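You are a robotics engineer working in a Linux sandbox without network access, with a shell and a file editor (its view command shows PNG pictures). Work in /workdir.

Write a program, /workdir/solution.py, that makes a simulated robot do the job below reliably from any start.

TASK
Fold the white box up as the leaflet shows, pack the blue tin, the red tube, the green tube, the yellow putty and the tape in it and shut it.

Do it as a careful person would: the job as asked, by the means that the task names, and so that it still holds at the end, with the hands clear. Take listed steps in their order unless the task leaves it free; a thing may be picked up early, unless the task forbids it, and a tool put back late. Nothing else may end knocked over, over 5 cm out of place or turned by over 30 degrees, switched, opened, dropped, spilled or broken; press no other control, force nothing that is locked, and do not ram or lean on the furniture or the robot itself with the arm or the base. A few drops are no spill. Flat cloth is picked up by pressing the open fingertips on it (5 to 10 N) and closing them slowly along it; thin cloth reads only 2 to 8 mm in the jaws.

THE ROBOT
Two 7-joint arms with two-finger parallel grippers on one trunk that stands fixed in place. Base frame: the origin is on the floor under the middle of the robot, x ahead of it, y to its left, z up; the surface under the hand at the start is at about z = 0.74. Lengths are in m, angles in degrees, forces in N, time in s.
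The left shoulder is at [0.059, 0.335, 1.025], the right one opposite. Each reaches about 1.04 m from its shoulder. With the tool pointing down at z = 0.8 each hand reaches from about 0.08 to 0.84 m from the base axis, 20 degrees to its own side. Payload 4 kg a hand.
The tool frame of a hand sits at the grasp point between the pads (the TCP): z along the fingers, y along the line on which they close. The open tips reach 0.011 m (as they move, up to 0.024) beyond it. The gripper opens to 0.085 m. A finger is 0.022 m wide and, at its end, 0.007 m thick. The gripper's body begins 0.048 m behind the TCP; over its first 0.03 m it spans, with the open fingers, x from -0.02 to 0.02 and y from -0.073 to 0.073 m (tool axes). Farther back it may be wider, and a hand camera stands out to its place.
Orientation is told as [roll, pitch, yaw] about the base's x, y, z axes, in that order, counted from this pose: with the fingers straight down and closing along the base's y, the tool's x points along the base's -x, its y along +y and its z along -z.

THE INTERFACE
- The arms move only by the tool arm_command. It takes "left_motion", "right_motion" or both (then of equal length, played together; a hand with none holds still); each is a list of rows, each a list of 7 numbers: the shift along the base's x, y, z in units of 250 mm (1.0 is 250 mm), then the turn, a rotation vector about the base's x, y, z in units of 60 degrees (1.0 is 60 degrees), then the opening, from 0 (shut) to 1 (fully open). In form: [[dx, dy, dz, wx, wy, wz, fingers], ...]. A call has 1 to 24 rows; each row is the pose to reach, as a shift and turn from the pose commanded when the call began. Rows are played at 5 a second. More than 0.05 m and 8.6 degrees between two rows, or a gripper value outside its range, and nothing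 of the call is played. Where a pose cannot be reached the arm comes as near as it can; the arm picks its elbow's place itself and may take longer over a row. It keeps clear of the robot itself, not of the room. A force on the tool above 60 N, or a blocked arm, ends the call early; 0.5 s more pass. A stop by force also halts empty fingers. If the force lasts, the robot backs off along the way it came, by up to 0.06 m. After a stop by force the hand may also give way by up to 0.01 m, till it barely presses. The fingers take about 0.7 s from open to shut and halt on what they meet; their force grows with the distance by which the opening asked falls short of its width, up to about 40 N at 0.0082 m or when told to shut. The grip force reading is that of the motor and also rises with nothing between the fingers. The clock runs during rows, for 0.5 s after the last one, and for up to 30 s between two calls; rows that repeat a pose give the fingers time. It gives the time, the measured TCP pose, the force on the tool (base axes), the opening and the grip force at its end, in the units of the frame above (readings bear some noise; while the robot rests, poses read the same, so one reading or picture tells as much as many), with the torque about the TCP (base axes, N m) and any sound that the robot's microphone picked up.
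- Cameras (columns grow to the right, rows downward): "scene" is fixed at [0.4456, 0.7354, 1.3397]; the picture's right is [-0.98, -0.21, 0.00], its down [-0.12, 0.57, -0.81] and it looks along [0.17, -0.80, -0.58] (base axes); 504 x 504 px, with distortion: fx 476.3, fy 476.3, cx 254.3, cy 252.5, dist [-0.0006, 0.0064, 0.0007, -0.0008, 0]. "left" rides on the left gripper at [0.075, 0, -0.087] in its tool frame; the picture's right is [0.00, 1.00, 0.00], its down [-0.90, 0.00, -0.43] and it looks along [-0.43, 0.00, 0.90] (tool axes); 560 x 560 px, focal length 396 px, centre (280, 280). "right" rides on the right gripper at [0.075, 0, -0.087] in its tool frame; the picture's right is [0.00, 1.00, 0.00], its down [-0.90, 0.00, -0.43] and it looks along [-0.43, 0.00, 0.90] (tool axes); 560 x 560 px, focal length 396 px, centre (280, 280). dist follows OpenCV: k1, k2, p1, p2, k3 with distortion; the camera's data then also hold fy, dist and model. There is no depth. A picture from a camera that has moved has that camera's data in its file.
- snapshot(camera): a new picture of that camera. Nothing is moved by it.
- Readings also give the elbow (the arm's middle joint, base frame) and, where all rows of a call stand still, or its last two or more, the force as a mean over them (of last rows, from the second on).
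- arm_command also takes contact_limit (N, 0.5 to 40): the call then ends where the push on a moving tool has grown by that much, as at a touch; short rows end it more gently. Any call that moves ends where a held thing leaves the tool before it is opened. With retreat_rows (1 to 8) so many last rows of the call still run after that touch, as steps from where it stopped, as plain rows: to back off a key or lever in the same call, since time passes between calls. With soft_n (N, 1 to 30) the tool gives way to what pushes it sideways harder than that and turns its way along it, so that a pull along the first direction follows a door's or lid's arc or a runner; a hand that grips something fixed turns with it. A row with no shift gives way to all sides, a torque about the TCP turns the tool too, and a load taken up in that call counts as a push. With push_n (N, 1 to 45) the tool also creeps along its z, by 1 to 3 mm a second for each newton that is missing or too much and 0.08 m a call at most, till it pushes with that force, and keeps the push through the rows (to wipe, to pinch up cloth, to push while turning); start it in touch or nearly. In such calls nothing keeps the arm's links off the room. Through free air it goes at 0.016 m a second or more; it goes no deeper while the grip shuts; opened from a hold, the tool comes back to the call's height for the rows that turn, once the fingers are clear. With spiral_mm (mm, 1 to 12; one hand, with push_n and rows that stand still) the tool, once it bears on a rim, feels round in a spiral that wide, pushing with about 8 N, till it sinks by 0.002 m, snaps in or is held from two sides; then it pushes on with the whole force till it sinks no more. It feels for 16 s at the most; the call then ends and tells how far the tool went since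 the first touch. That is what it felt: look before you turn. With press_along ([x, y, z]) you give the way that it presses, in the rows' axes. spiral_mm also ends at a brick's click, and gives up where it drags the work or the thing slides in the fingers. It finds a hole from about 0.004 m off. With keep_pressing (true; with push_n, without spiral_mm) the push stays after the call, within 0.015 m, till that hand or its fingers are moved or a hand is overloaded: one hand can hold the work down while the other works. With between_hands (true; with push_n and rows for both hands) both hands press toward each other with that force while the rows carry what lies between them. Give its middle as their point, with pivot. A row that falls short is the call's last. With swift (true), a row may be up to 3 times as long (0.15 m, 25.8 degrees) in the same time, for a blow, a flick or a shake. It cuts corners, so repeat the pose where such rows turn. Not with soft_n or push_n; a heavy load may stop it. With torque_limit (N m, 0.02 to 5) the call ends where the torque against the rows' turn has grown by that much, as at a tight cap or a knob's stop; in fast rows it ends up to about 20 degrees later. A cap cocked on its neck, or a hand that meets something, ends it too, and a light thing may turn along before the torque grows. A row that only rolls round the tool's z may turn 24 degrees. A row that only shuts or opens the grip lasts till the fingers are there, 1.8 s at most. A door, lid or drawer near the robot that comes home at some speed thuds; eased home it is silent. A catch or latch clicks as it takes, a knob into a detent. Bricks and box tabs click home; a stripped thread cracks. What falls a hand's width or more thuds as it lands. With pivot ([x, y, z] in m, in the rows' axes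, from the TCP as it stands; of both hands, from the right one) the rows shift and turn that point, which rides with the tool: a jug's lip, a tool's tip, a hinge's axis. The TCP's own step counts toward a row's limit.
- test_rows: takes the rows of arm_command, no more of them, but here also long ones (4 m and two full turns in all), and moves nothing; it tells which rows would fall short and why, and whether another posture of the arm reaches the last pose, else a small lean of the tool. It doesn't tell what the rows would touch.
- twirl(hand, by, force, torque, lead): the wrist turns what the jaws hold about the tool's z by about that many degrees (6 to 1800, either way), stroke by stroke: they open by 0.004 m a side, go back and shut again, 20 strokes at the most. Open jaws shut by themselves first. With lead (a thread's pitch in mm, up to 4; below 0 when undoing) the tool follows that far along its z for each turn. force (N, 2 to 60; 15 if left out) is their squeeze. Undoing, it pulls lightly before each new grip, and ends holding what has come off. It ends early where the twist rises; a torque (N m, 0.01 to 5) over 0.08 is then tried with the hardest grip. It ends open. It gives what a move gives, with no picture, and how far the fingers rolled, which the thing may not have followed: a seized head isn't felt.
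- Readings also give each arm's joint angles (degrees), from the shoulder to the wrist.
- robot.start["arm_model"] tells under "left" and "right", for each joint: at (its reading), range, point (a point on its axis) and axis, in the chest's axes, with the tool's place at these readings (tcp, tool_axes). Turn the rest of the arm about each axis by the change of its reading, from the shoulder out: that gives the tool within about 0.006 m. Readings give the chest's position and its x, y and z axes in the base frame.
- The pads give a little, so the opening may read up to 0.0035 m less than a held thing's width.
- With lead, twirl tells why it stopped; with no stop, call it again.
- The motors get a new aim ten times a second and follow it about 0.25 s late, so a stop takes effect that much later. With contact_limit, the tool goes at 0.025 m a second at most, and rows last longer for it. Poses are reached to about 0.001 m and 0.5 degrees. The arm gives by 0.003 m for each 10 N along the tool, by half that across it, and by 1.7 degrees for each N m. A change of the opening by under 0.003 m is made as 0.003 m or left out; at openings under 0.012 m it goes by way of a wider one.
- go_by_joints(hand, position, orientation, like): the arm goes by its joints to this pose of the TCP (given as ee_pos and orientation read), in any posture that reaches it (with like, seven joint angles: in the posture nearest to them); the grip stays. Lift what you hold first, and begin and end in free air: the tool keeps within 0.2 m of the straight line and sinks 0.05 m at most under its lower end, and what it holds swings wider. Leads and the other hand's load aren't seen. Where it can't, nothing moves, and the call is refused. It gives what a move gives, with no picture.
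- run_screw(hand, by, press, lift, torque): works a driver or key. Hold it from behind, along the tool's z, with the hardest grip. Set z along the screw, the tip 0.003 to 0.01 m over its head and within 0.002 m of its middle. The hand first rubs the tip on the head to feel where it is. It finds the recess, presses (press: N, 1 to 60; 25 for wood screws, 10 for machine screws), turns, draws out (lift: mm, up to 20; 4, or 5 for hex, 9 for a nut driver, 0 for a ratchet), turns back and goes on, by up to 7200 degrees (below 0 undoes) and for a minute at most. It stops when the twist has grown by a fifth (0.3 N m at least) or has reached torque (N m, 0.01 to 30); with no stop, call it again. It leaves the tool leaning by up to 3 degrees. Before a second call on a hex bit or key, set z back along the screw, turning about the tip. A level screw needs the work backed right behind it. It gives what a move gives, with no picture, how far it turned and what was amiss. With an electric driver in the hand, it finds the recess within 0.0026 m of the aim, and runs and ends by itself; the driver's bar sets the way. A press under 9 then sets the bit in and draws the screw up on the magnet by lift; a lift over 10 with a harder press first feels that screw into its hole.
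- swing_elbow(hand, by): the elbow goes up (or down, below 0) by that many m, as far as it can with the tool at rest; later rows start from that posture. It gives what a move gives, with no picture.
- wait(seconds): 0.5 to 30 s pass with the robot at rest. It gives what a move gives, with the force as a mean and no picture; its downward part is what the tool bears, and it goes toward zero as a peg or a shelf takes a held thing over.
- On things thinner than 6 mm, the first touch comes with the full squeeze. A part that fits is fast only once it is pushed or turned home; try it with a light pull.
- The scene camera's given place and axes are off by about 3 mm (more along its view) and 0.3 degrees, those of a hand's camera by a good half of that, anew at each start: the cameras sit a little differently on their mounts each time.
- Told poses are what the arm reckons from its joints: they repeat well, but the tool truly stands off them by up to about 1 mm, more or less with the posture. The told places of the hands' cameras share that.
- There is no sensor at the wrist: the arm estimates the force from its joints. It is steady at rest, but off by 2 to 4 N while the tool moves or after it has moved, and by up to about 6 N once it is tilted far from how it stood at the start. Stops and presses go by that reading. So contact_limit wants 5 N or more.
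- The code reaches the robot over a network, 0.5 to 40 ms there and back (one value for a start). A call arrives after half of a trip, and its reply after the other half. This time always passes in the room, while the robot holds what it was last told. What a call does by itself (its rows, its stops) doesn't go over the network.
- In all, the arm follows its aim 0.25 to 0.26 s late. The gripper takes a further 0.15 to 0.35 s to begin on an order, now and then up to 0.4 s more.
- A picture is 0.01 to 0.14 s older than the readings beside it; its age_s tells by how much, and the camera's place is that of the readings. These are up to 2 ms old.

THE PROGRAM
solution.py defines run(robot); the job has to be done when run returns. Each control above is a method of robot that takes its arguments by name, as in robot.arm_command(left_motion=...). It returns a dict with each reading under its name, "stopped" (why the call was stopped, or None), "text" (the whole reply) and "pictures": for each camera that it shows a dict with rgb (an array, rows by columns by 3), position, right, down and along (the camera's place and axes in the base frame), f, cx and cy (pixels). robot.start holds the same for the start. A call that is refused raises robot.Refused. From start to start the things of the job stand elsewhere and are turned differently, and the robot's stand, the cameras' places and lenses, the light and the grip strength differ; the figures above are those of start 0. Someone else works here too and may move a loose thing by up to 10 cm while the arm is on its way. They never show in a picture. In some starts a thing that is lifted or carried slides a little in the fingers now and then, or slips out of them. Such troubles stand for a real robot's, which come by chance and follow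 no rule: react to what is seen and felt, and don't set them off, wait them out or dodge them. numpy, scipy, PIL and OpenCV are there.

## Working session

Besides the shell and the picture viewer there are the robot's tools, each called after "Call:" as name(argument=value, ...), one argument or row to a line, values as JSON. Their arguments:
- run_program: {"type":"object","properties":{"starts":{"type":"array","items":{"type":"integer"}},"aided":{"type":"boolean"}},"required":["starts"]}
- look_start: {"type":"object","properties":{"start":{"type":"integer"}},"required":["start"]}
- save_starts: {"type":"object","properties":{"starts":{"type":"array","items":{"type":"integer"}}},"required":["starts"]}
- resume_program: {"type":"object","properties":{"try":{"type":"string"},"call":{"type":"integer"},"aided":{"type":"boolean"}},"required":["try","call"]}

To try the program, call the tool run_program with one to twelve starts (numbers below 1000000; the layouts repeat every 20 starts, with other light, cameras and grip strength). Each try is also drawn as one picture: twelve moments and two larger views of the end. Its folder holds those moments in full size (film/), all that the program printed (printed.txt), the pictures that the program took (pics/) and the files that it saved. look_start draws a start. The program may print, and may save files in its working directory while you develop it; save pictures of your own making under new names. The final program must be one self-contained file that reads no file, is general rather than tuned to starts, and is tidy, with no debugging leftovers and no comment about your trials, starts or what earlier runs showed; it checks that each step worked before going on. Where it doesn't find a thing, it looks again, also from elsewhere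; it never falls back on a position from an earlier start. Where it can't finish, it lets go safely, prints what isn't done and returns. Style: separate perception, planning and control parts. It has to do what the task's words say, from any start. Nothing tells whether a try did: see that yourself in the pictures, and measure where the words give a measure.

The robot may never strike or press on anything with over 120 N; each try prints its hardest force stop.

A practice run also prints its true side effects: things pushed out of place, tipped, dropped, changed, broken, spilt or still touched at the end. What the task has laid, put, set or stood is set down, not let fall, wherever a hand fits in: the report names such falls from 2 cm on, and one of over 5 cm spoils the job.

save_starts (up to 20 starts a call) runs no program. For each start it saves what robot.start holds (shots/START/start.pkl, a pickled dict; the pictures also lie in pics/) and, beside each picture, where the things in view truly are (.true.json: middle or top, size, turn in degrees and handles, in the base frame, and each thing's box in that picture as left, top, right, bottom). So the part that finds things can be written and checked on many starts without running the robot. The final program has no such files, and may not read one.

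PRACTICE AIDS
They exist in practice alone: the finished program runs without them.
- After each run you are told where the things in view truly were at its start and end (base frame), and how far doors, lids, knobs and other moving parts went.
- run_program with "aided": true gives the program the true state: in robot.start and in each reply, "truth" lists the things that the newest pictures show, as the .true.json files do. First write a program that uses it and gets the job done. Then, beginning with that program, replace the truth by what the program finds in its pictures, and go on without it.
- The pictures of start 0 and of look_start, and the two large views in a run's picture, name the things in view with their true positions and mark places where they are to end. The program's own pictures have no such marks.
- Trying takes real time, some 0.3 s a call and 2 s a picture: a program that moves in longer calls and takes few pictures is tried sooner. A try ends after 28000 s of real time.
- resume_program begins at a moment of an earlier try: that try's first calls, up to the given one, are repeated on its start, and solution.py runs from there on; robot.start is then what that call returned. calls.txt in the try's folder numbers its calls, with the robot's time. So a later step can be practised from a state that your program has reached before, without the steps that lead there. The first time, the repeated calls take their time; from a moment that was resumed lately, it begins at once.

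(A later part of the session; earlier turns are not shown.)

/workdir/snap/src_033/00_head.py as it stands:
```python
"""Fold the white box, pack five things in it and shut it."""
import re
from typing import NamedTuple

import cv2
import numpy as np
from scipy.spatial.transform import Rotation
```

```bash
cd /workdir && wc -l src/*.py && cat src/00_head.py src/10_geometry.py
```

```text
   14 src/00_head.py
  232 src/10_geometry.py
  278 src/20_perception.py
  333 src/30_planning.py
  149 src/40_control.py
  467 src/50_job.py
 1473 total
"""Fold the white box, pack five things in it and shut it."""
import copy
import re
from functools import partial
from itertools import islice
from typing import NamedTuple

import cv2
import numpy as np
from scipy.optimize import least_squares
from scipy.spatial.distance import cdist
from scipy.spatial.transform import Rotation


# ======================================================================================
# Geometry.  Lengths are in mm and angles in degrees; z is the height over the table.
# ======================================================================================

TABLE_Z = 740.0
CARD = 1.5
HANDS = ('left', 'right')
UP = np.array([0.0, 0.0, 1.0])
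FULL_OPENING = 85.0
TIP_REACH = 24.0
WRIST_BACK = 333.5
SIDE = {'left': 1, 'right': -1}
AWAY = {'left': 180.0, 'right': -180.0}
OTHER = {'left': 'right', 'right': 'left'}


def unit(vector):
    vector = np.asarray(vector, float)
    return vector / np.linalg.norm(vector)


def turn(axis, angle):
    return cv2.Rodrigues(unit(axis) * np.radians(angle))[0]


def heading(angle):
    return np.array([np.cos(np.radians(angle)), np.sin(np.radians(angle))])


def wrapped(angle, period=360.0):
    return (angle + period / 2) % period - period / 2


class Pose(NamedTuple):
    """A hand: the place of its shut fingertips, its yaw, the way its body leans, its opening."""
    x: float
    y: float
    z: float
    yaw: float = 0.0
    lean_x: float = 0.0
    lean_y: float = 0.0
    opening: float = 0.0

    @property
    def tip(self):
        return np.array(self[:3])

    @property
    def axes(self):
        lean = Rotation.from_rotvec([-self.lean_y, self.lean_x, 0.0], degrees=True).as_matrix()
        return lean @ turn(UP, self.yaw) @ np.diag([-1.0, 1.0, -1.0])

    def at(self, tip):
        return Pose(*tip, *self[3:])

    def shifted(self, shift):
        return self.at(self.tip + shift)

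    def raised(self, z):
        return self._replace(z=z)

    def opened(self, opening):
        return self._replace(opening=opening)


def tip_setback(opening):
    """How far the fingertips draw back as the jaws open."""
    return 56.9 - np.sqrt(57.15 ** 2 - (opening / 2 - 5.7) ** 2)


def finger_points(pose):
    """Points on the edges of both fingers, measured from the pose's tip."""
    section = [(0.0, s) for s in range(0, 40, 2)] + [(4.5, 0.0)] + [(11.5, s) for s in range(6, 40, 2)]
    local = [(x, side * (pose.opening / 2 + y), -s - tip_setback(pose.opening))
             for y, s in section for x in (-11.0, 11.0) for side in (-1, 1)]
    return np.array(local) @ pose.axes.T


def hand_points(pose):
    """Points on the outside of the hand above its fingers, in the room."""
    wide = pose.opening / 2
    section = [(14, 33 + 0.9 * wide, 52), (20, 49 + 0.55 * wide, 75), (20, 63 + 0.2 * wide, 100), (35, 35, 80)]
    local = [(x * a, y * b, -s) for x, y, s in section for a in (-1, 1) for b in (-1, 1)]
    local += [(x, y, -98) for x in (-65, 60, 97) for y in (-25, 0, 25)]
    return np.array(local) @ pose.axes.T + pose.tip


class Panel(NamedTuple):
    """A stiff piece of the blank, in the flat blank's own frame (u across, v toward the lid)."""
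    parent: str
    hinge: tuple
    outward: tuple
    outline: list


def _strip(v0, v1, half0, half1=None):
    half1 = half1 or half0
    return [(-half0, v0), (half0, v0), (half1, v1), (-half1, v1)]


def _panels():
    panels = {
        'base': Panel('', (0, 0), (0, 0), _strip(-75.7, 75.8, 81.2)),
        'front wall': Panel('base', (0, -75.7), (0, -1), _strip(-75.7, -124.1, 82.0)),
        'wall top': Panel('front wall', (0, -124.1), (0, -1), _strip(-124.1, -130.0, 80.0)),
        'inner wall': Panel('wall top', (0, -130.0), (0, -1), _strip(-130.0, -178.0, 78.5, 76.0)),
        'back wall': Panel('base', (0, 75.8), (0, 1), _strip(75.8, 124.3, 82.0)),
        'lid': Panel('back wall', (0, 124.3), (0, 1), _strip(124.3, 266.6, 77.1)),
        'flap': Panel('lid', (0, 266.6), (0, 1), _strip(266.6, 307.0, 71.0, 61.0)),
    }
    for name, s in (('near', 1), ('far', -1)):
        def sided(points):
            return [(s * u, v) for u, v in points]
        panels[name + ' side'] = Panel('base', (s * 81.2, 0), (s, 0), sided(
            [(81.2, -72.7), (130, -72.7), (130, 72.7), (81.2, 72.7)]))
        panels[name + ' front ear'] = Panel(name + ' side', (s * 106, -72.7), (0, -1), sided(
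            [(83.5, -72.7), (128, -72.7), (128, -113.7), (118, -132.7), (83.5, -132.7)]))
        panels[name + ' back ear'] = Panel(name + ' side', (s * 106, 72.7), (0, 1), sided(
            [(83.5, 72.7), (128, 72.7), (128, 108), (118, 127), (83.5, 127)]))
        panels[name + ' wing'] = Panel('lid', (s * 77.1, 195), (s, 0), sided(
            [(77.1, 130), (89, 134), (102, 146), (112, 161), (118, 174), (118, 244), (77.1, 259.5)]))
    return panels


PANELS = _panels()


class Box:
    """Where the box lies and how far each of its creases is folded."""

    def __init__(self, x, y, yaw, folds=None):
        self.x, self.y, self.yaw = x, y, yaw
        self.folds = {name: 0.0 for name in PANELS if name != 'base'} | (folds or {})
        self._frames = {'base': (turn(UP, yaw), np.array([x, y, CARD / 2]))}

    def folded(self, folds):
        return Box(self.x, self.y, self.yaw, self.folds | folds)

    def frame(self, name='base'):
        """Rotation and shift that take a panel's flat (u, v, 0) to its place in the room."""
        if name not in self._frames:
            panel = PANELS[name]
            rotation, shift = self.frame(panel.parent)
            hinge = np.array([*panel.hinge, 0.0])
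            fold = turn([panel.outward[1], -panel.outward[0], 0.0], self.folds[name])
            self._frames[name] = rotation @ fold, shift + rotation @ (hinge - fold @ hinge)
        return self._frames[name]

    def point(self, u, v, name='base'):
        rotation, shift = self.frame(name)
        return rotation @ [u, v, 0.0] + shift

    def outline(self, name):
        rotation, shift = self.frame(name)
        return np.array(PANELS[name].outline) @ rotation[:, :2].T + shift

    def footprint(self, names=PANELS):
        return [self.outline(name)[:, :2] for name in names]

    def way(self, u, v):
        return turn(UP, self.yaw) @ [u, v, 0.0]

    def local(self, point):
        return turn(UP, -self.yaw) @ (np.asarray(point) - [self.x, self.y, 0.0])

    def pose(self, u, v, z, yaw=0.0, lean=(0.0, 0.0), opening=0.0):
        """A hand's pose in the box's frame; at yaw 0 the jaws close along v."""
        x, y, _ = self.point(u, v)
        return Pose(x, y, z, yaw + wrapped(self.yaw - 180), *self.way(*lean)[:2], opening)


def _block(length, width, height):
    return np.array([(x * (length / 2 - a), y * (width / 2 - b), height / 2 + z * (height / 2 - c))
                     for x in (-1, 1) for y in (-1, 1) for z in (-1, 1) for a, b, c in 2.0 - 2.0 * np.eye(3)])


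def _ring(diameter, height):
    return np.array([(*heading(angle) * diameter / 2, z) for angle in range(0, 360, 15) for z in (0, height)])


def _tube_colours():
    """The cap and the upper half of the band of a tube that lies with its cap toward +x."""
    sections = [(43.5, 5.5, 11, 5.5, 360), (17, 10.5, 9.8, 8, 181), (-1, 11, 8.4, 8, 181)]
    return np.array([(x, wide * cos, z + high * sin)
                     for x, wide, z, high, arc in sections for cos, sin in map(heading, range(0, arc, 30))])


class Kind(NamedTuple):
    """A thing to pack: its size, its coloured part, and that colour's offset from the table's."""
    length: float
    width: float
    height: float
    shape: np.ndarray
    yellow: tuple
    red: tuple


THINGS = {
    'blue tin': Kind(74, 50, 18, _block(74, 50, 18), (-3.0, -0.33), (-1.0, -0.05)),
    'red tube': Kind(88, 28, 22, _tube_colours(), (0.1, 3.0), (0.55, 3.0)),
    'green tube': Kind(88, 28, 22, _tube_colours(), (-0.1, 1.0), (-2.0, -0.24)),
    'yellow putty': Kind(44, 32, 17, _block(44, 32, 17), (0.42, 3.0), (-0.05, 0.17)),
    'tape': Kind(46, 46, 18, _ring(46, 18), (-0.45, 0.03), (0.19, 0.75)),
}


class Thing(NamedTuple):
    """Where a thing lies; z is the height of what it rests on."""
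    name: str
    x: float
    y: float
    yaw: float
    z: float = 0.0

    @property
    def kind(self):
        return THINGS[self.name]

    def placed(self, points):
        return points @ turn(UP, self.yaw).T + [self.x, self.y, self.z]

    def underside(self, margin=0.0):
        """Points all over the thing's underside."""
        spots = np.mgrid[-1:1:7j, -1:1:5j, 0:0:1j].reshape(3, -1).T
        if self.name == 'tape':
            spots /= np.maximum(np.linalg.norm(spots, axis=1, keepdims=True), 1)
        return self.placed(spots * (np.array([self.kind.length, self.kind.width, 0]) / 2 + margin))

    def footprint(self):
        return cv2.convexHull(self.underside()[:, :2].astype(np.float32))[:, 0]
```

```bash
cd /workdir && cat src/50_job.py
```

```text
# ======================================================================================
# The job.  It is written for a lid that lies to the robot's right; else it is mirrored.
# ======================================================================================

OVER, OVER_LID, LOOKING = 75.0, 170.0, 260.0
HOLD_FORCE = 24.0
STATIONS = [(470, 260, 330, 0, -12), (440, 260, 300, 180, 0), (470, 430, 330, 0, -12), (440, 430, 300, 180, 0),
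            (540, 130, 300, 0, -20), (440, 130, 300, 180, 0)]


class Bench:
    """What is known of the table, the ways to find it out, and the small moves over it."""

    def __init__(self, robot):
        self.arms = Arms(robot)
        self.eyes = Eyes(self.arms)
        self.box = None
        self.edge = None
        self.ground = None
        self.things = {}
        self.views = []

    @property
    def flat_stand(self):
        return Box(self.edge + 92, 15, 180)

    @property
    def tray_stand(self):
        return Box(max(self.edge + 108, 378), 85, 180)

    def lift(self, z=OVER, hands=HANDS):
        aim = self.arms.aim
        low = [hand for hand in hands if aim[hand].z < z - 1]
        if any(aim[hand].z < OVER for hand in low):
            self.arms.move(STEADY, **{hand: aim[hand].raised(min(z, max(aim[hand].z, OVER))) for hand in low})
        if low and z > OVER:
            self.arms.move(**{hand: reaching(hand, aim[hand].raised(z)) for hand in low})

    def hover(self, z=OVER, **poses):
        """Up to height z, then across to over the poses."""
        self.lift(min(z, OVER_LID), list(poses))
        self.arms.move(**{hand: reaching(hand, pose.raised(z)) for hand, pose in poses.items()})

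    def lean_over_edge(self, hand, pose, z):
        """Leans a hand toward the robot in stages, with the elbow kept up and so away from the trunk."""
        for share in (0.3, 0.7, 1.0):
            self.hover(z, **{hand: pose._replace(lean_x=pose.lean_x * share)})
            self.arms.raise_elbow(hand)

    def hold(self, hand, u, v, lean):
        pose = self.box.pose(u, v, 0, AWAY[hand], lean)
        self.hover(**{hand: pose})
        self.arms.press(hand, pose, HOLD_FORCE)

    def views_from(self, x, y, z, yaw, lean):
        self.hover(z, **{hand: Pose(x, y * SIDE[hand], z, yaw * SIDE[hand], lean, 0, FULL_OPENING) for hand in HANDS})
        return self.eyes.views()

    def views_of_box(self, turned=False):
        box, yaw, way = self.box, *((0, -1) if turned else (180, 1))
        self.hover(LOOKING, left=box.pose(-25 * way, -75, 0, yaw, (0, 0), FULL_OPENING),
                   right=box.pose(25 * way, 185, 0, -yaw, (10 * way, 0), FULL_OPENING))
        for hand in HANDS:
            self.arms.raise_elbow(hand)
        return self.eyes.views()

    def survey(self):
        """Finds the table's edge, the blank, the things and the free ground, and the cameras' errors."""
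        views = []
        for count, station in enumerate(STATIONS, 1):
            views += self.views_from(*station)
            if count < 2:
                continue
            self.box, _, share = fit_box(views, rough_box(views, Box(500, 0, 0), range(0, 360, 5)))
            if share > 0.4 and table_edge(views[2::4] + views[3::4]) and all(find_thing(views, name) for name in THINGS):
                break
        else:
            raise Trouble('the blank, the edge of the table or one of the things is not to be seen')
        if abs(wrapped(self.box.yaw)) < 90:
            self.arms.mirror()
            self.box = Box(self.box.x, -self.box.y, 180 - self.box.yaw)
            views = [view.mirrored() for view in views]
        views += self.views_of_box(turned=True) + self.views_of_box()
        self.box, self.eyes.mounts, _ = fit_box(views, self.box, cameras=HANDS)
        views = [view.remounted(self.eyes.mounts[view.camera]) for view in views]
        self.edge = table_edge([view for view in views if view.axes[1, 0] < 0])
        self.things = {name: find_thing(views, name) for name in THINGS}
        self.ground = taken_ground(views, self.box, self.things.values())

    def look(self):
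        """Finds the box and its folds anew, and any loose thing that is in sight."""
        self.views = self.views_of_box()
        box = rough_box(self.views, self.box, self.box.yaw + np.arange(-24, 25, 4))
        self.box, _, share = fit_box(self.views, box)
        if share < 0.4:
            raise Trouble('the box is not to be seen')
        for name in THINGS:
            self.things[name] = find_thing(self.views, name) or self.things[name]

    def search(self, name):
        for station in STATIONS:
            thing = find_thing(self.views_from(*station), name)
            if thing:
                self.things[name] = thing
                return
        raise Trouble(f'the {name} is not to be seen')


class Carrying(Bench):
    """Picking and placing."""

    @property
    def zone(self):
        return work_zone(self.box, self.flat_stand, self.tray_stand)

    def room_round(self, name):
        """A map of the distance from anything but the thing itself."""
        walls = self.box.footprint([panel for panel in PANELS if self.box.outline(panel)[:, 2].max() > 10])
        return distances(self.ground | mapped(walls + [self.things[other].footprint() for other in THINGS if other != name]))

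    def parking_plan(self, name):
        thing, room = self.things[name], self.room_round(name)
        turns = (0, 90, 180, 270) if name == 'yellow putty' else (0, 180)
        return plan_carry(thing, parking_places(thing, room, self.zone, self.edge), turns, True, room, self.box)

    def packing_plan(self, name):
        return plan_packing(self.things[name], self.room_round(name), self.box)

    def look_closely(self, hand, pose, name):
        """Finds a thing from right over the pose."""
        self.arms.move(**{hand: [reaching(hand, pose.opened(FULL_OPENING).raised(100))] * 2})
        return find_thing([self.eyes.view(hand)], name, self.things[name].z)

    def approach(self, name, planner):
        """Brings a hand over the thing and gives the plan for it as it is seen from there, or None."""
        for _ in range(5):
            carry = planner(name)
            if not carry:
                return None
            hand, pose = carry.grip.hand, carry.grip.pose(carry.thing)
            self.hover(OVER_LID, **{OTHER[hand]: Pose(self.edge + 110, -470 * SIDE[hand], 0, -AWAY[hand], 0, 0, FULL_OPENING)})
            self.hover(OVER_LID, **{hand: pose.opened(FULL_OPENING)})
            self.arms.raise_elbow(hand)
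            thing = self.look_closely(hand, pose, name)
            if not thing:
                self.search(name)
                continue
            self.things[name] = thing
            carry = planner(name)
            if carry and carry.grip.hand == hand and np.linalg.norm(np.subtract(carry.grip.pose(carry.thing), pose)[:4]) < 40:
                return carry
        raise Trouble(f'the {name} does not stay where it was seen')

    def pick(self, carry):
        arms, hand = self.arms, carry.grip.hand
        pose, width = carry.grip.pose(carry.thing, carry.gap), carry.grip.width(carry.thing)
        arms.move(**{hand: [pose.shifted(-pose.axes[:, 2] * 60), pose.shifted(-pose.axes[:, 2] * 28)]})
        if arms.feel(hand, pose, 10) > 4:
            raise Trouble(f'the fingers did not get past the {carry.thing.name}')
        arms.jaws(hand, width - 12)
        if abs(arms.width(hand) - width) > 6:
            raise Trouble(f'the {carry.thing.name} is not in the jaws')
        arms.carrying = hand

    def set_down(self, carry):
        arms, hand = self.arms, carry.grip.hand
        width = arms.width(hand)
        path = [pose.opened(arms.aim[hand].opening) for pose in carry_path(carry, self.box)]
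        goal = carry.grip.pose(carry.goal).opened(arms.aim[hand].opening)
        arms.move(STEADY, **{hand: path[0]})
        arms.move(25.0, **{hand: path + [goal.shifted(UP * 28)]})
        if arms.width(hand) < width - 5:
            raise Trouble(f'the {carry.thing.name} slipped out')
        short = arms.feel(hand, goal.shifted(-UP * 0.5), 8)
        arms.carrying = None
        arms.jaws(hand, min(arms.width(hand) + 6, FULL_OPENING))
        self.things[carry.thing.name] = carry.goal._replace(z=carry.goal.z + (short if short > 9 else 0.0))
        self.lift(OVER, [hand])
        return goal

    def carry(self, name, planner):
        """Takes a thing where the planner wants it and looks at it there.  False if there is no plan."""
        carry = self.approach(name, planner)
        if not carry:
            return False
        self.pick(carry)
        goal = self.set_down(carry)
        self.things[name] = self.look_closely(carry.grip.hand, goal, name) or self.things[name]
        return True

    def clear_zone(self):
        """Moves the things out of the way that lie where the box is to be folded."""
        for _ in range(2 * len(THINGS)):
            zone = self.zone
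            names = [name for name, thing in self.things.items() if lies_in(thing, zone)]
            if not any(self.carry(name, self.parking_plan) for name in names):
                return

    def pack(self, name):
        for _ in range(3):
            if not self.carry(name, self.packing_plan) and not self.carry(name, self.parking_plan):
                break
            if lies_in_box(self.things[name], self.box):
                return
        raise Trouble(f'the {name} is not in the box')


class Folding(Carrying):
    """The folds."""

    def slide_to_edge(self):
        """Slides the blank until its near side overhangs the table's edge."""
        stand = self.flat_stand
        for _ in range(9):
            self.clear_zone()
            box = self.box
            goal = Box(stand.x, np.clip(box.y, stand.y - 8, stand.y + 8), stand.yaw)
            if abs(box.y - stand.y) < 22 and all(abs(box.point(0, v)[0] - goal.x) < 7 for v in (-100, 200)):
                return
            stage, plan = plan_slide(box, goal)
            self.hover(**{hand: path[0] for hand, (_, path) in plan.items()})
            for hand, (surface, path) in plan.items():
                self.arms.press(hand, path[0], 8 if surface else 4, surface)
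            self.arms.move(STEADY, **{hand: [pose.raised(self.arms.aim[hand].z) for pose in path]
                                      for hand, (_, path) in plan.items()})
            self.arms.move(SLOW, **{hand: self.arms.aim[hand].shifted(stage.way(0 if surface else -4, 0) + UP * 4)
                                    for hand, (surface, _) in plan.items()})
            self.box = stage
            self.look()
        raise Trouble('the blank does not come to the edge of the table')

    def crease(self, hand, name, place, depth, posture, top, dwell, first=0.0, floor=1.5, back=70.0):
        """Pushes a panel round its crease to the top angle, holds it there and lets it come back."""
        box, arms = self.box, self.arms
        posture = box.pose(0, 0, 0, *posture)
        path = fold_path(box, name, place, posture, depth, first, top, floor)
        start = outside(box, name, path[0])
        if floor < 0:
            self.lean_over_edge(hand, start, OVER)
        else:
            self.hover(**{hand: start})
        arms.move(STEADY, **{hand: [start, start] + path + [path[-1]] * 2})
        arms.wait(dwell)
        arms.move(STEADY, **{hand: fold_path(box, name, place, posture, depth, top, back, floor)})
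        self.lift(hands=[hand])
        self.box = box.folded({name: rest_angle(top)})

    def tip_up(self, holder, hold, lifter, grip, name, angle):
        """Holds a flap down and lifts the rest of the blank by its overhanging edge."""
        box, arms = self.box, self.arms
        posture = box.pose(0, 0, 0, AWAY[lifter], (20, 0))
        path = tip_path(box, name, grip, posture, steps(-2, angle, 3))
        start = path[0].shifted(box.way(14, 0))
        self.hover(**{holder: hold, lifter: start._replace(lean_x=0.0)})
        self.lean_over_edge(lifter, start, 45)
        arms.press(holder, hold, HOLD_FORCE)
        arms.move(STEADY, **{lifter: [start, start] + path + [path[-1]] * 2})
        arms.wait(8)
        middle = len(path) // 2
        arms.move(STEADY, **{lifter: path[:middle:-1]})
        eased = np.linspace(arms.aim[holder].z, CARD + 4, middle + 1)
        arms.move(STEADY, **{lifter: path[middle::-1], holder: [arms.aim[holder].raised(z) for z in eased]})
        arms.move(STEADY, **{lifter: start, holder: arms.aim[holder].shifted(UP * 15)})
        self.box = box.folded({name: 22})

    def scoop(self, hand, name, end, depth, top):
        """Pushes a low edge up and round with the pad of the leaning hand's outer finger.  Gives the path."""
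        box, outward = self.box, PANELS[name].outward
        posture = box.pose(0, 0, 0, AWAY[hand], (0, 33 * outward[1]), 44)
        path = fold_path(box, name, PANELS[name].hinge, posture, depth, 0, top, end=end, scoop=True)
        start = path[0].shifted(box.way(*outward) * 12)
        self.hover(**{hand: start})
        self.arms.move(STEADY, **{hand: [start, start] + path + path[-1:]})
        return path

    # ---- A flat edge gives the fingers no hold: these steps bend four creases so that the edges stand off the table.

    def loosen_wing(self):
        self.hover(left=self.box.pose(130, 45, 0, 180), right=self.box.pose(-10, 225, 0, -180, (-25, 12)))
        self.hold('right', -10, 225, (-25, 12))
        self.crease('left', 'near wing', (77.1, 198), 9, (180, (20, 0)), 62, 5, first=-8, floor=-40, back=10)
        self.hover(left=self.box.pose(130, 45, 0, 180, (15, 0)))

    def loosen_far_side(self):
        self.tip_up('right', self.box.pose(-98, 126, 0, -180, (2, 0), FULL_OPENING), 'left', 45, 'far side', 58)
        self.box = self.box.folded({'far wing': 22})

    def loosen_flap(self):
        self.tip_up('right', self.box.pose(0, 277, 0, -180, (-10, 0)), 'left', 45, 'flap', 55)

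    def loosen_inner_wall(self):
        self.tip_up('left', self.box.pose(0, -141, 0, 180, (-10, 0)), 'right', 30, 'inner wall', 58)

    # ---- the leaflet's steps

    def fold_sides(self):
        self.hover(left=self.box.pose(-12, -50, 0, 180, (-22, -12)), right=self.box.pose(130, 120, 0, -180))
        self.hold('left', -12, -50, (-22, -12))
        self.crease('right', 'near side', (81.2, 10), 10, (-180, (20, 0)), 147, 30, first=-8, floor=-40)
        self.hover(left=self.box.pose(5, -40, 0, 180, (0, -22)), right=self.box.pose(40, 120, 0, -180, (0, 15)))
        self.hold('left', 5, -40, (0, -22))
        self.crease('right', 'far side', (-81.2, 40), 10, (-180, (-6, 18)), 147, 30)

    def sweep_ear(self, hand, name, sign, lean):
        self.crease(hand, name, (sign * 96, np.sign(lean) * 72.7), 16, (AWAY[hand], (-2, lean)), 145, 8, first=-12)

    def fold_ears(self):
        self.hover(left=self.box.pose(5, -40, 0, 180, (0, -22)), right=self.box.pose(-100, 160, 0, -180))
        self.hold('left', 5, -40, (0, -22))
        for side, sign in (('far', -1), ('near', 1)):
            self.sweep_ear('right', side + ' back ear', sign, 5)
        self.hover(left=self.box.pose(0, -120, 0, 180, (-10, -8)), right=self.box.pose(0, 30, 0, -180, (-5, 33)))
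        self.hold('right', 0, 30, (-5, 33))
        for side, sign in (('far', -1), ('near', 1)):
            self.sweep_ear('left', side + ' front ear', sign, -3)

    def roll_front(self):
        """Raises the front wall and bends its top and the inner wall over."""
        box, arms = self.box, self.arms
        self.hover(left=box.pose(0, -180, 0, 180, (0, -33), 44), right=box.pose(0, 30, 0, -180, (-5, 33)))
        self.hold('right', 0, 30, (-5, 33))
        self.scoop('left', 'front wall', 'inner wall', 14, 40)
        stations = [(30, 40, -33, 40), (60, 45, -33, 30), (80, 50, -30, 24), (80, 70, -25, 20), (82, 95, -20, 0),
                    (84, 120, -10, 0), (84, 140, 0, 0), (84, 155, 5, 0)]
        for pair in zip(stations, stations[1:]):
            arms.move(STEADY, left=roll_path(box, pair, 11))
        arms.wait(5)
        arms.move(STEADY, left=roll_path(box, [stations[-1], (80, 120, -10, 0), (70, 100, -15, 0), (55, 80, -20, 0)], 11))
        self.lift(115, ['left'])
        self.box = box.folded({'front wall': 50, 'wall top': 25, 'inner wall': 67})

    def tuck_front(self):
        """Pinches the inner wall down against the front wall and presses its tabs into their slots."""
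        box, arms = self.box, self.arms
        stations = [(50, 85, -25), (75, 90, -15), (88, 100, -5), (90, 130, 0), (90, 160, 0), (90, 178, 0)]
        self.hover(115, left=tuck_path(box, stations[:1], 15)[0])
        for pair in zip(stations, stations[1:]):
            path = tuck_path(box, pair, 15)
            arms.move(STEADY, left=path + path[-1:])
        pinch = arms.aim['left'].opened(0)
        loose = pinch.opened(12.5).shifted(box.way(0, 1.5) + UP * 2)
        top = box.pose(52, -71, 0, -180, (20, 0))
        self.hover(right=box.pose(52, 0, 0, -180, (15, 20)))
        self.hover(right=top)
        arms.move(SLOW, left=[loose] * 4)
        arms.heard = ''
        arms.move(3.0, right=[top.raised(46)] * 2)
        for _ in range(3):
            arms.move(SLOW, left=[pinch] * 4)
            arms.move(SLOW, left=[loose] * 4)
            if 'click' in arms.heard:
                break
        self.lift(hands=['right'])
        self.hover(right=box.pose(20, 200, 0, -180))
        arms.jaws('left', 25)
        self.box = box.folded(dict.fromkeys(['front wall', 'wall top', 'inner wall', 'near side', 'far side',
                                             'near front ear', 'far front ear'], 90))

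    def shift_tray(self):
        """Takes the tray by its front wall to where the hands have room all round the lid."""
        arms, goal = self.arms, self.tray_stand
        grip = self.box.pose(-42, -72.8, 24, 180, (-22, 0), 25)
        self.hover(left=grip)
        arms.move(STEADY, left=[grip] + [grip.opened(0)] * 3)
        arms.move(STEADY, left=goal.pose(-42, -72.8, 24, 180, (-22, 0), 0))
        arms.jaws('left', 25)
        self.box = Box(goal.x, goal.y, goal.yaw, self.box.folds)

    def fold_back(self):
        self.hover(left=self.box.pose(0, 10, 0, 180, (0, -22)), right=self.box.pose(0, 320, 0, -180, (0, 33), 44))
        self.hold('left', 0, 10, (0, -22))
        path = self.scoop('right', 'back wall', 'flap', 18, 103)
        way_back = path[:len(path) // 3:-3]
        self.arms.move(STEADY, right=way_back + [way_back[-1].shifted(self.box.way(0, 40))])
        self.lift(hands=['left'])

    def fold_lid_flaps(self):
        """Presses the lid back down to the table and folds its wings and its flap."""
        box, arms = self.box, self.arms
        hold = box.pose(0, 138, 0, 180, (-3, -24))
        path = [hold.at(box.folded({'back wall': back, 'lid': 0}).point(0, 140, 'lid') + UP * 6) for back in steps(75, 0)]
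        self.hover(left=path[0])
        arms.move(STEADY, left=path)
        arms.press('left', hold, HOLD_FORCE)
        self.box = box.folded({'back wall': 0, 'lid': 0})
        self.crease('right', 'near wing', (77.1, 210), 9, (-180, (0, 9)), 148, 15)
        self.crease('right', 'far wing', (-77.1, 225), 9, (-180, (-4, 18)), 143, 15)
        way = self.scoop('right', 'flap', 'flap', 10, 105)
        arms.move(STEADY, right=way[:len(way) // 3:-1])
        self.hover(right=box.pose(0, 340, 0, -180, (0, 20)))
        arms.move(STEADY, left=path[::-1] + [box.pose(0, 45, z, 180, (0, 10)) for z in (60, 6)])
        self.box = self.box.folded({'back wall': 24, 'lid': 7, 'flap': 52})

    def shut_lid(self):
        box, arms = self.box, self.arms
        stop = against(box, 'front wall', 0, -105, box.pose(0, 0, 0, 270, (0, -35)))
        stations = [(12, 0, 122, 38), (50, 0, 120, 35), (90, 0, 105, 32), (90, 15, 90, 30), (90, 32, 70, 28),
                    (90, 45, 58, 28), (90, 60, 55, 26)]
        path = [behind_lid(box, *row) for row in between(stations, 5)]
        ready = {'left': stop.shifted(box.way(0, -20)), 'right': path[0].shifted(box.way(0, 60))}
        self.hover(OVER_LID, **ready)
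        arms.move(**ready)
        arms.move(STEADY, left=stop, right=path[0])
        arms.move(STEADY, right=path)
        arms.move(STEADY, right=[pad_at(path[-1].opened(opening), box.way(0, -1), path[-1].tip)
                                 for opening in steps(0, 68, 5)] + [astride_hinge(box, 61)] * 2)
        start, away = on_flap(box, 64, 36, 22), stop.shifted(box.way(0, -45))
        arms.move(STEADY, left=[away, away.raised(start.z + 10), start.shifted(UP * 10), start])
        arms.move(STEADY, right=[astride_hinge(box, 65)] * 2)
        arms.move(SLOW, left=[on_flap(box, 65, flap, 22) for flap in (*steps(40, 108), 108)])
        for lid, flap in ((70, 107), (74, 105), (78, 102)):
            arms.move(SLOW, left=[on_flap(box, lid, flap, 22)] * 2, right=[astride_hinge(box, lid)] * 2)
        arms.move(SLOW, left=arms.aim['left'].shifted(box.way(0, -20) + UP * 10))
        for lid in (84, 88, 90):
            arms.move(SLOW, right=[astride_hinge(box, lid)] * 2)
        arms.move(STEADY, right=arms.aim['right'].shifted(box.way(0, 6) + UP * 4))
        self.box = Box(box.x, box.y, box.yaw, dict.fromkeys(box.folds, 90))


class Job(Folding):
    """The steps in their order, each one checked and, if need be, done again."""

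    def let_go(self):
        """Sets down what a hand holds, and takes the hands off the work."""
        arms, hand = self.arms, self.arms.carrying
        arms.carrying = None
        if hand and arms.width(hand) > arms.aim[hand].opening + 5:
            arms.feel(hand, arms.aim[hand].raised(4), 8)
        arms.move(SLOW, **{hand: [pose.opened(min(arms.width(hand) + 12, FULL_OPENING))] * 3 for hand, pose in arms.aim.items()})
        self.lift(OVER_LID)

    def attempt(self, *steps, tries=3):
        for left in range(tries, 0, -1):
            try:
                for step in steps:
                    step()
                return
            except Trouble:
                self.let_go()
                if left == 1:
                    raise
                self.look()

    def stages(self):
        yield 'find the blank and the things', [self.survey]
        for loosen in (self.loosen_wing, self.loosen_far_side, self.loosen_flap, self.loosen_inner_wall):
            yield 'bend the creases', [self.slide_to_edge, loosen, self.look]
        yield 'fold the sides up', [self.slide_to_edge, self.fold_sides, self.look]
        yield 'fold the ears in', [self.fold_ears, self.look]
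        yield 'fold the front wall', [self.roll_front, self.tuck_front, self.look]
        yield 'move the tray', [self.clear_zone, self.shift_tray, self.look]
        yield 'fold the back wall, the wings and the flap', [self.fold_back, self.fold_lid_flaps, self.look]
        for name in THINGS:
            yield f'pack the {name}', [partial(self.pack, name)]
        yield 'shut the lid', [self.look, self.shut_lid, self.look]


def run(robot):
    job = Job(robot)
    stages = list(job.stages())
    for done, (_, steps) in enumerate(stages):
        try:
            job.attempt(*steps)
        except (Trouble, robot.Refused) as trouble:
            print(f'Stopped: {trouble}.  Not done:', ', '.join(dict.fromkeys(title for title, _ in stages[done:])))
            return
    print('The box is folded, packed and shut.')
```

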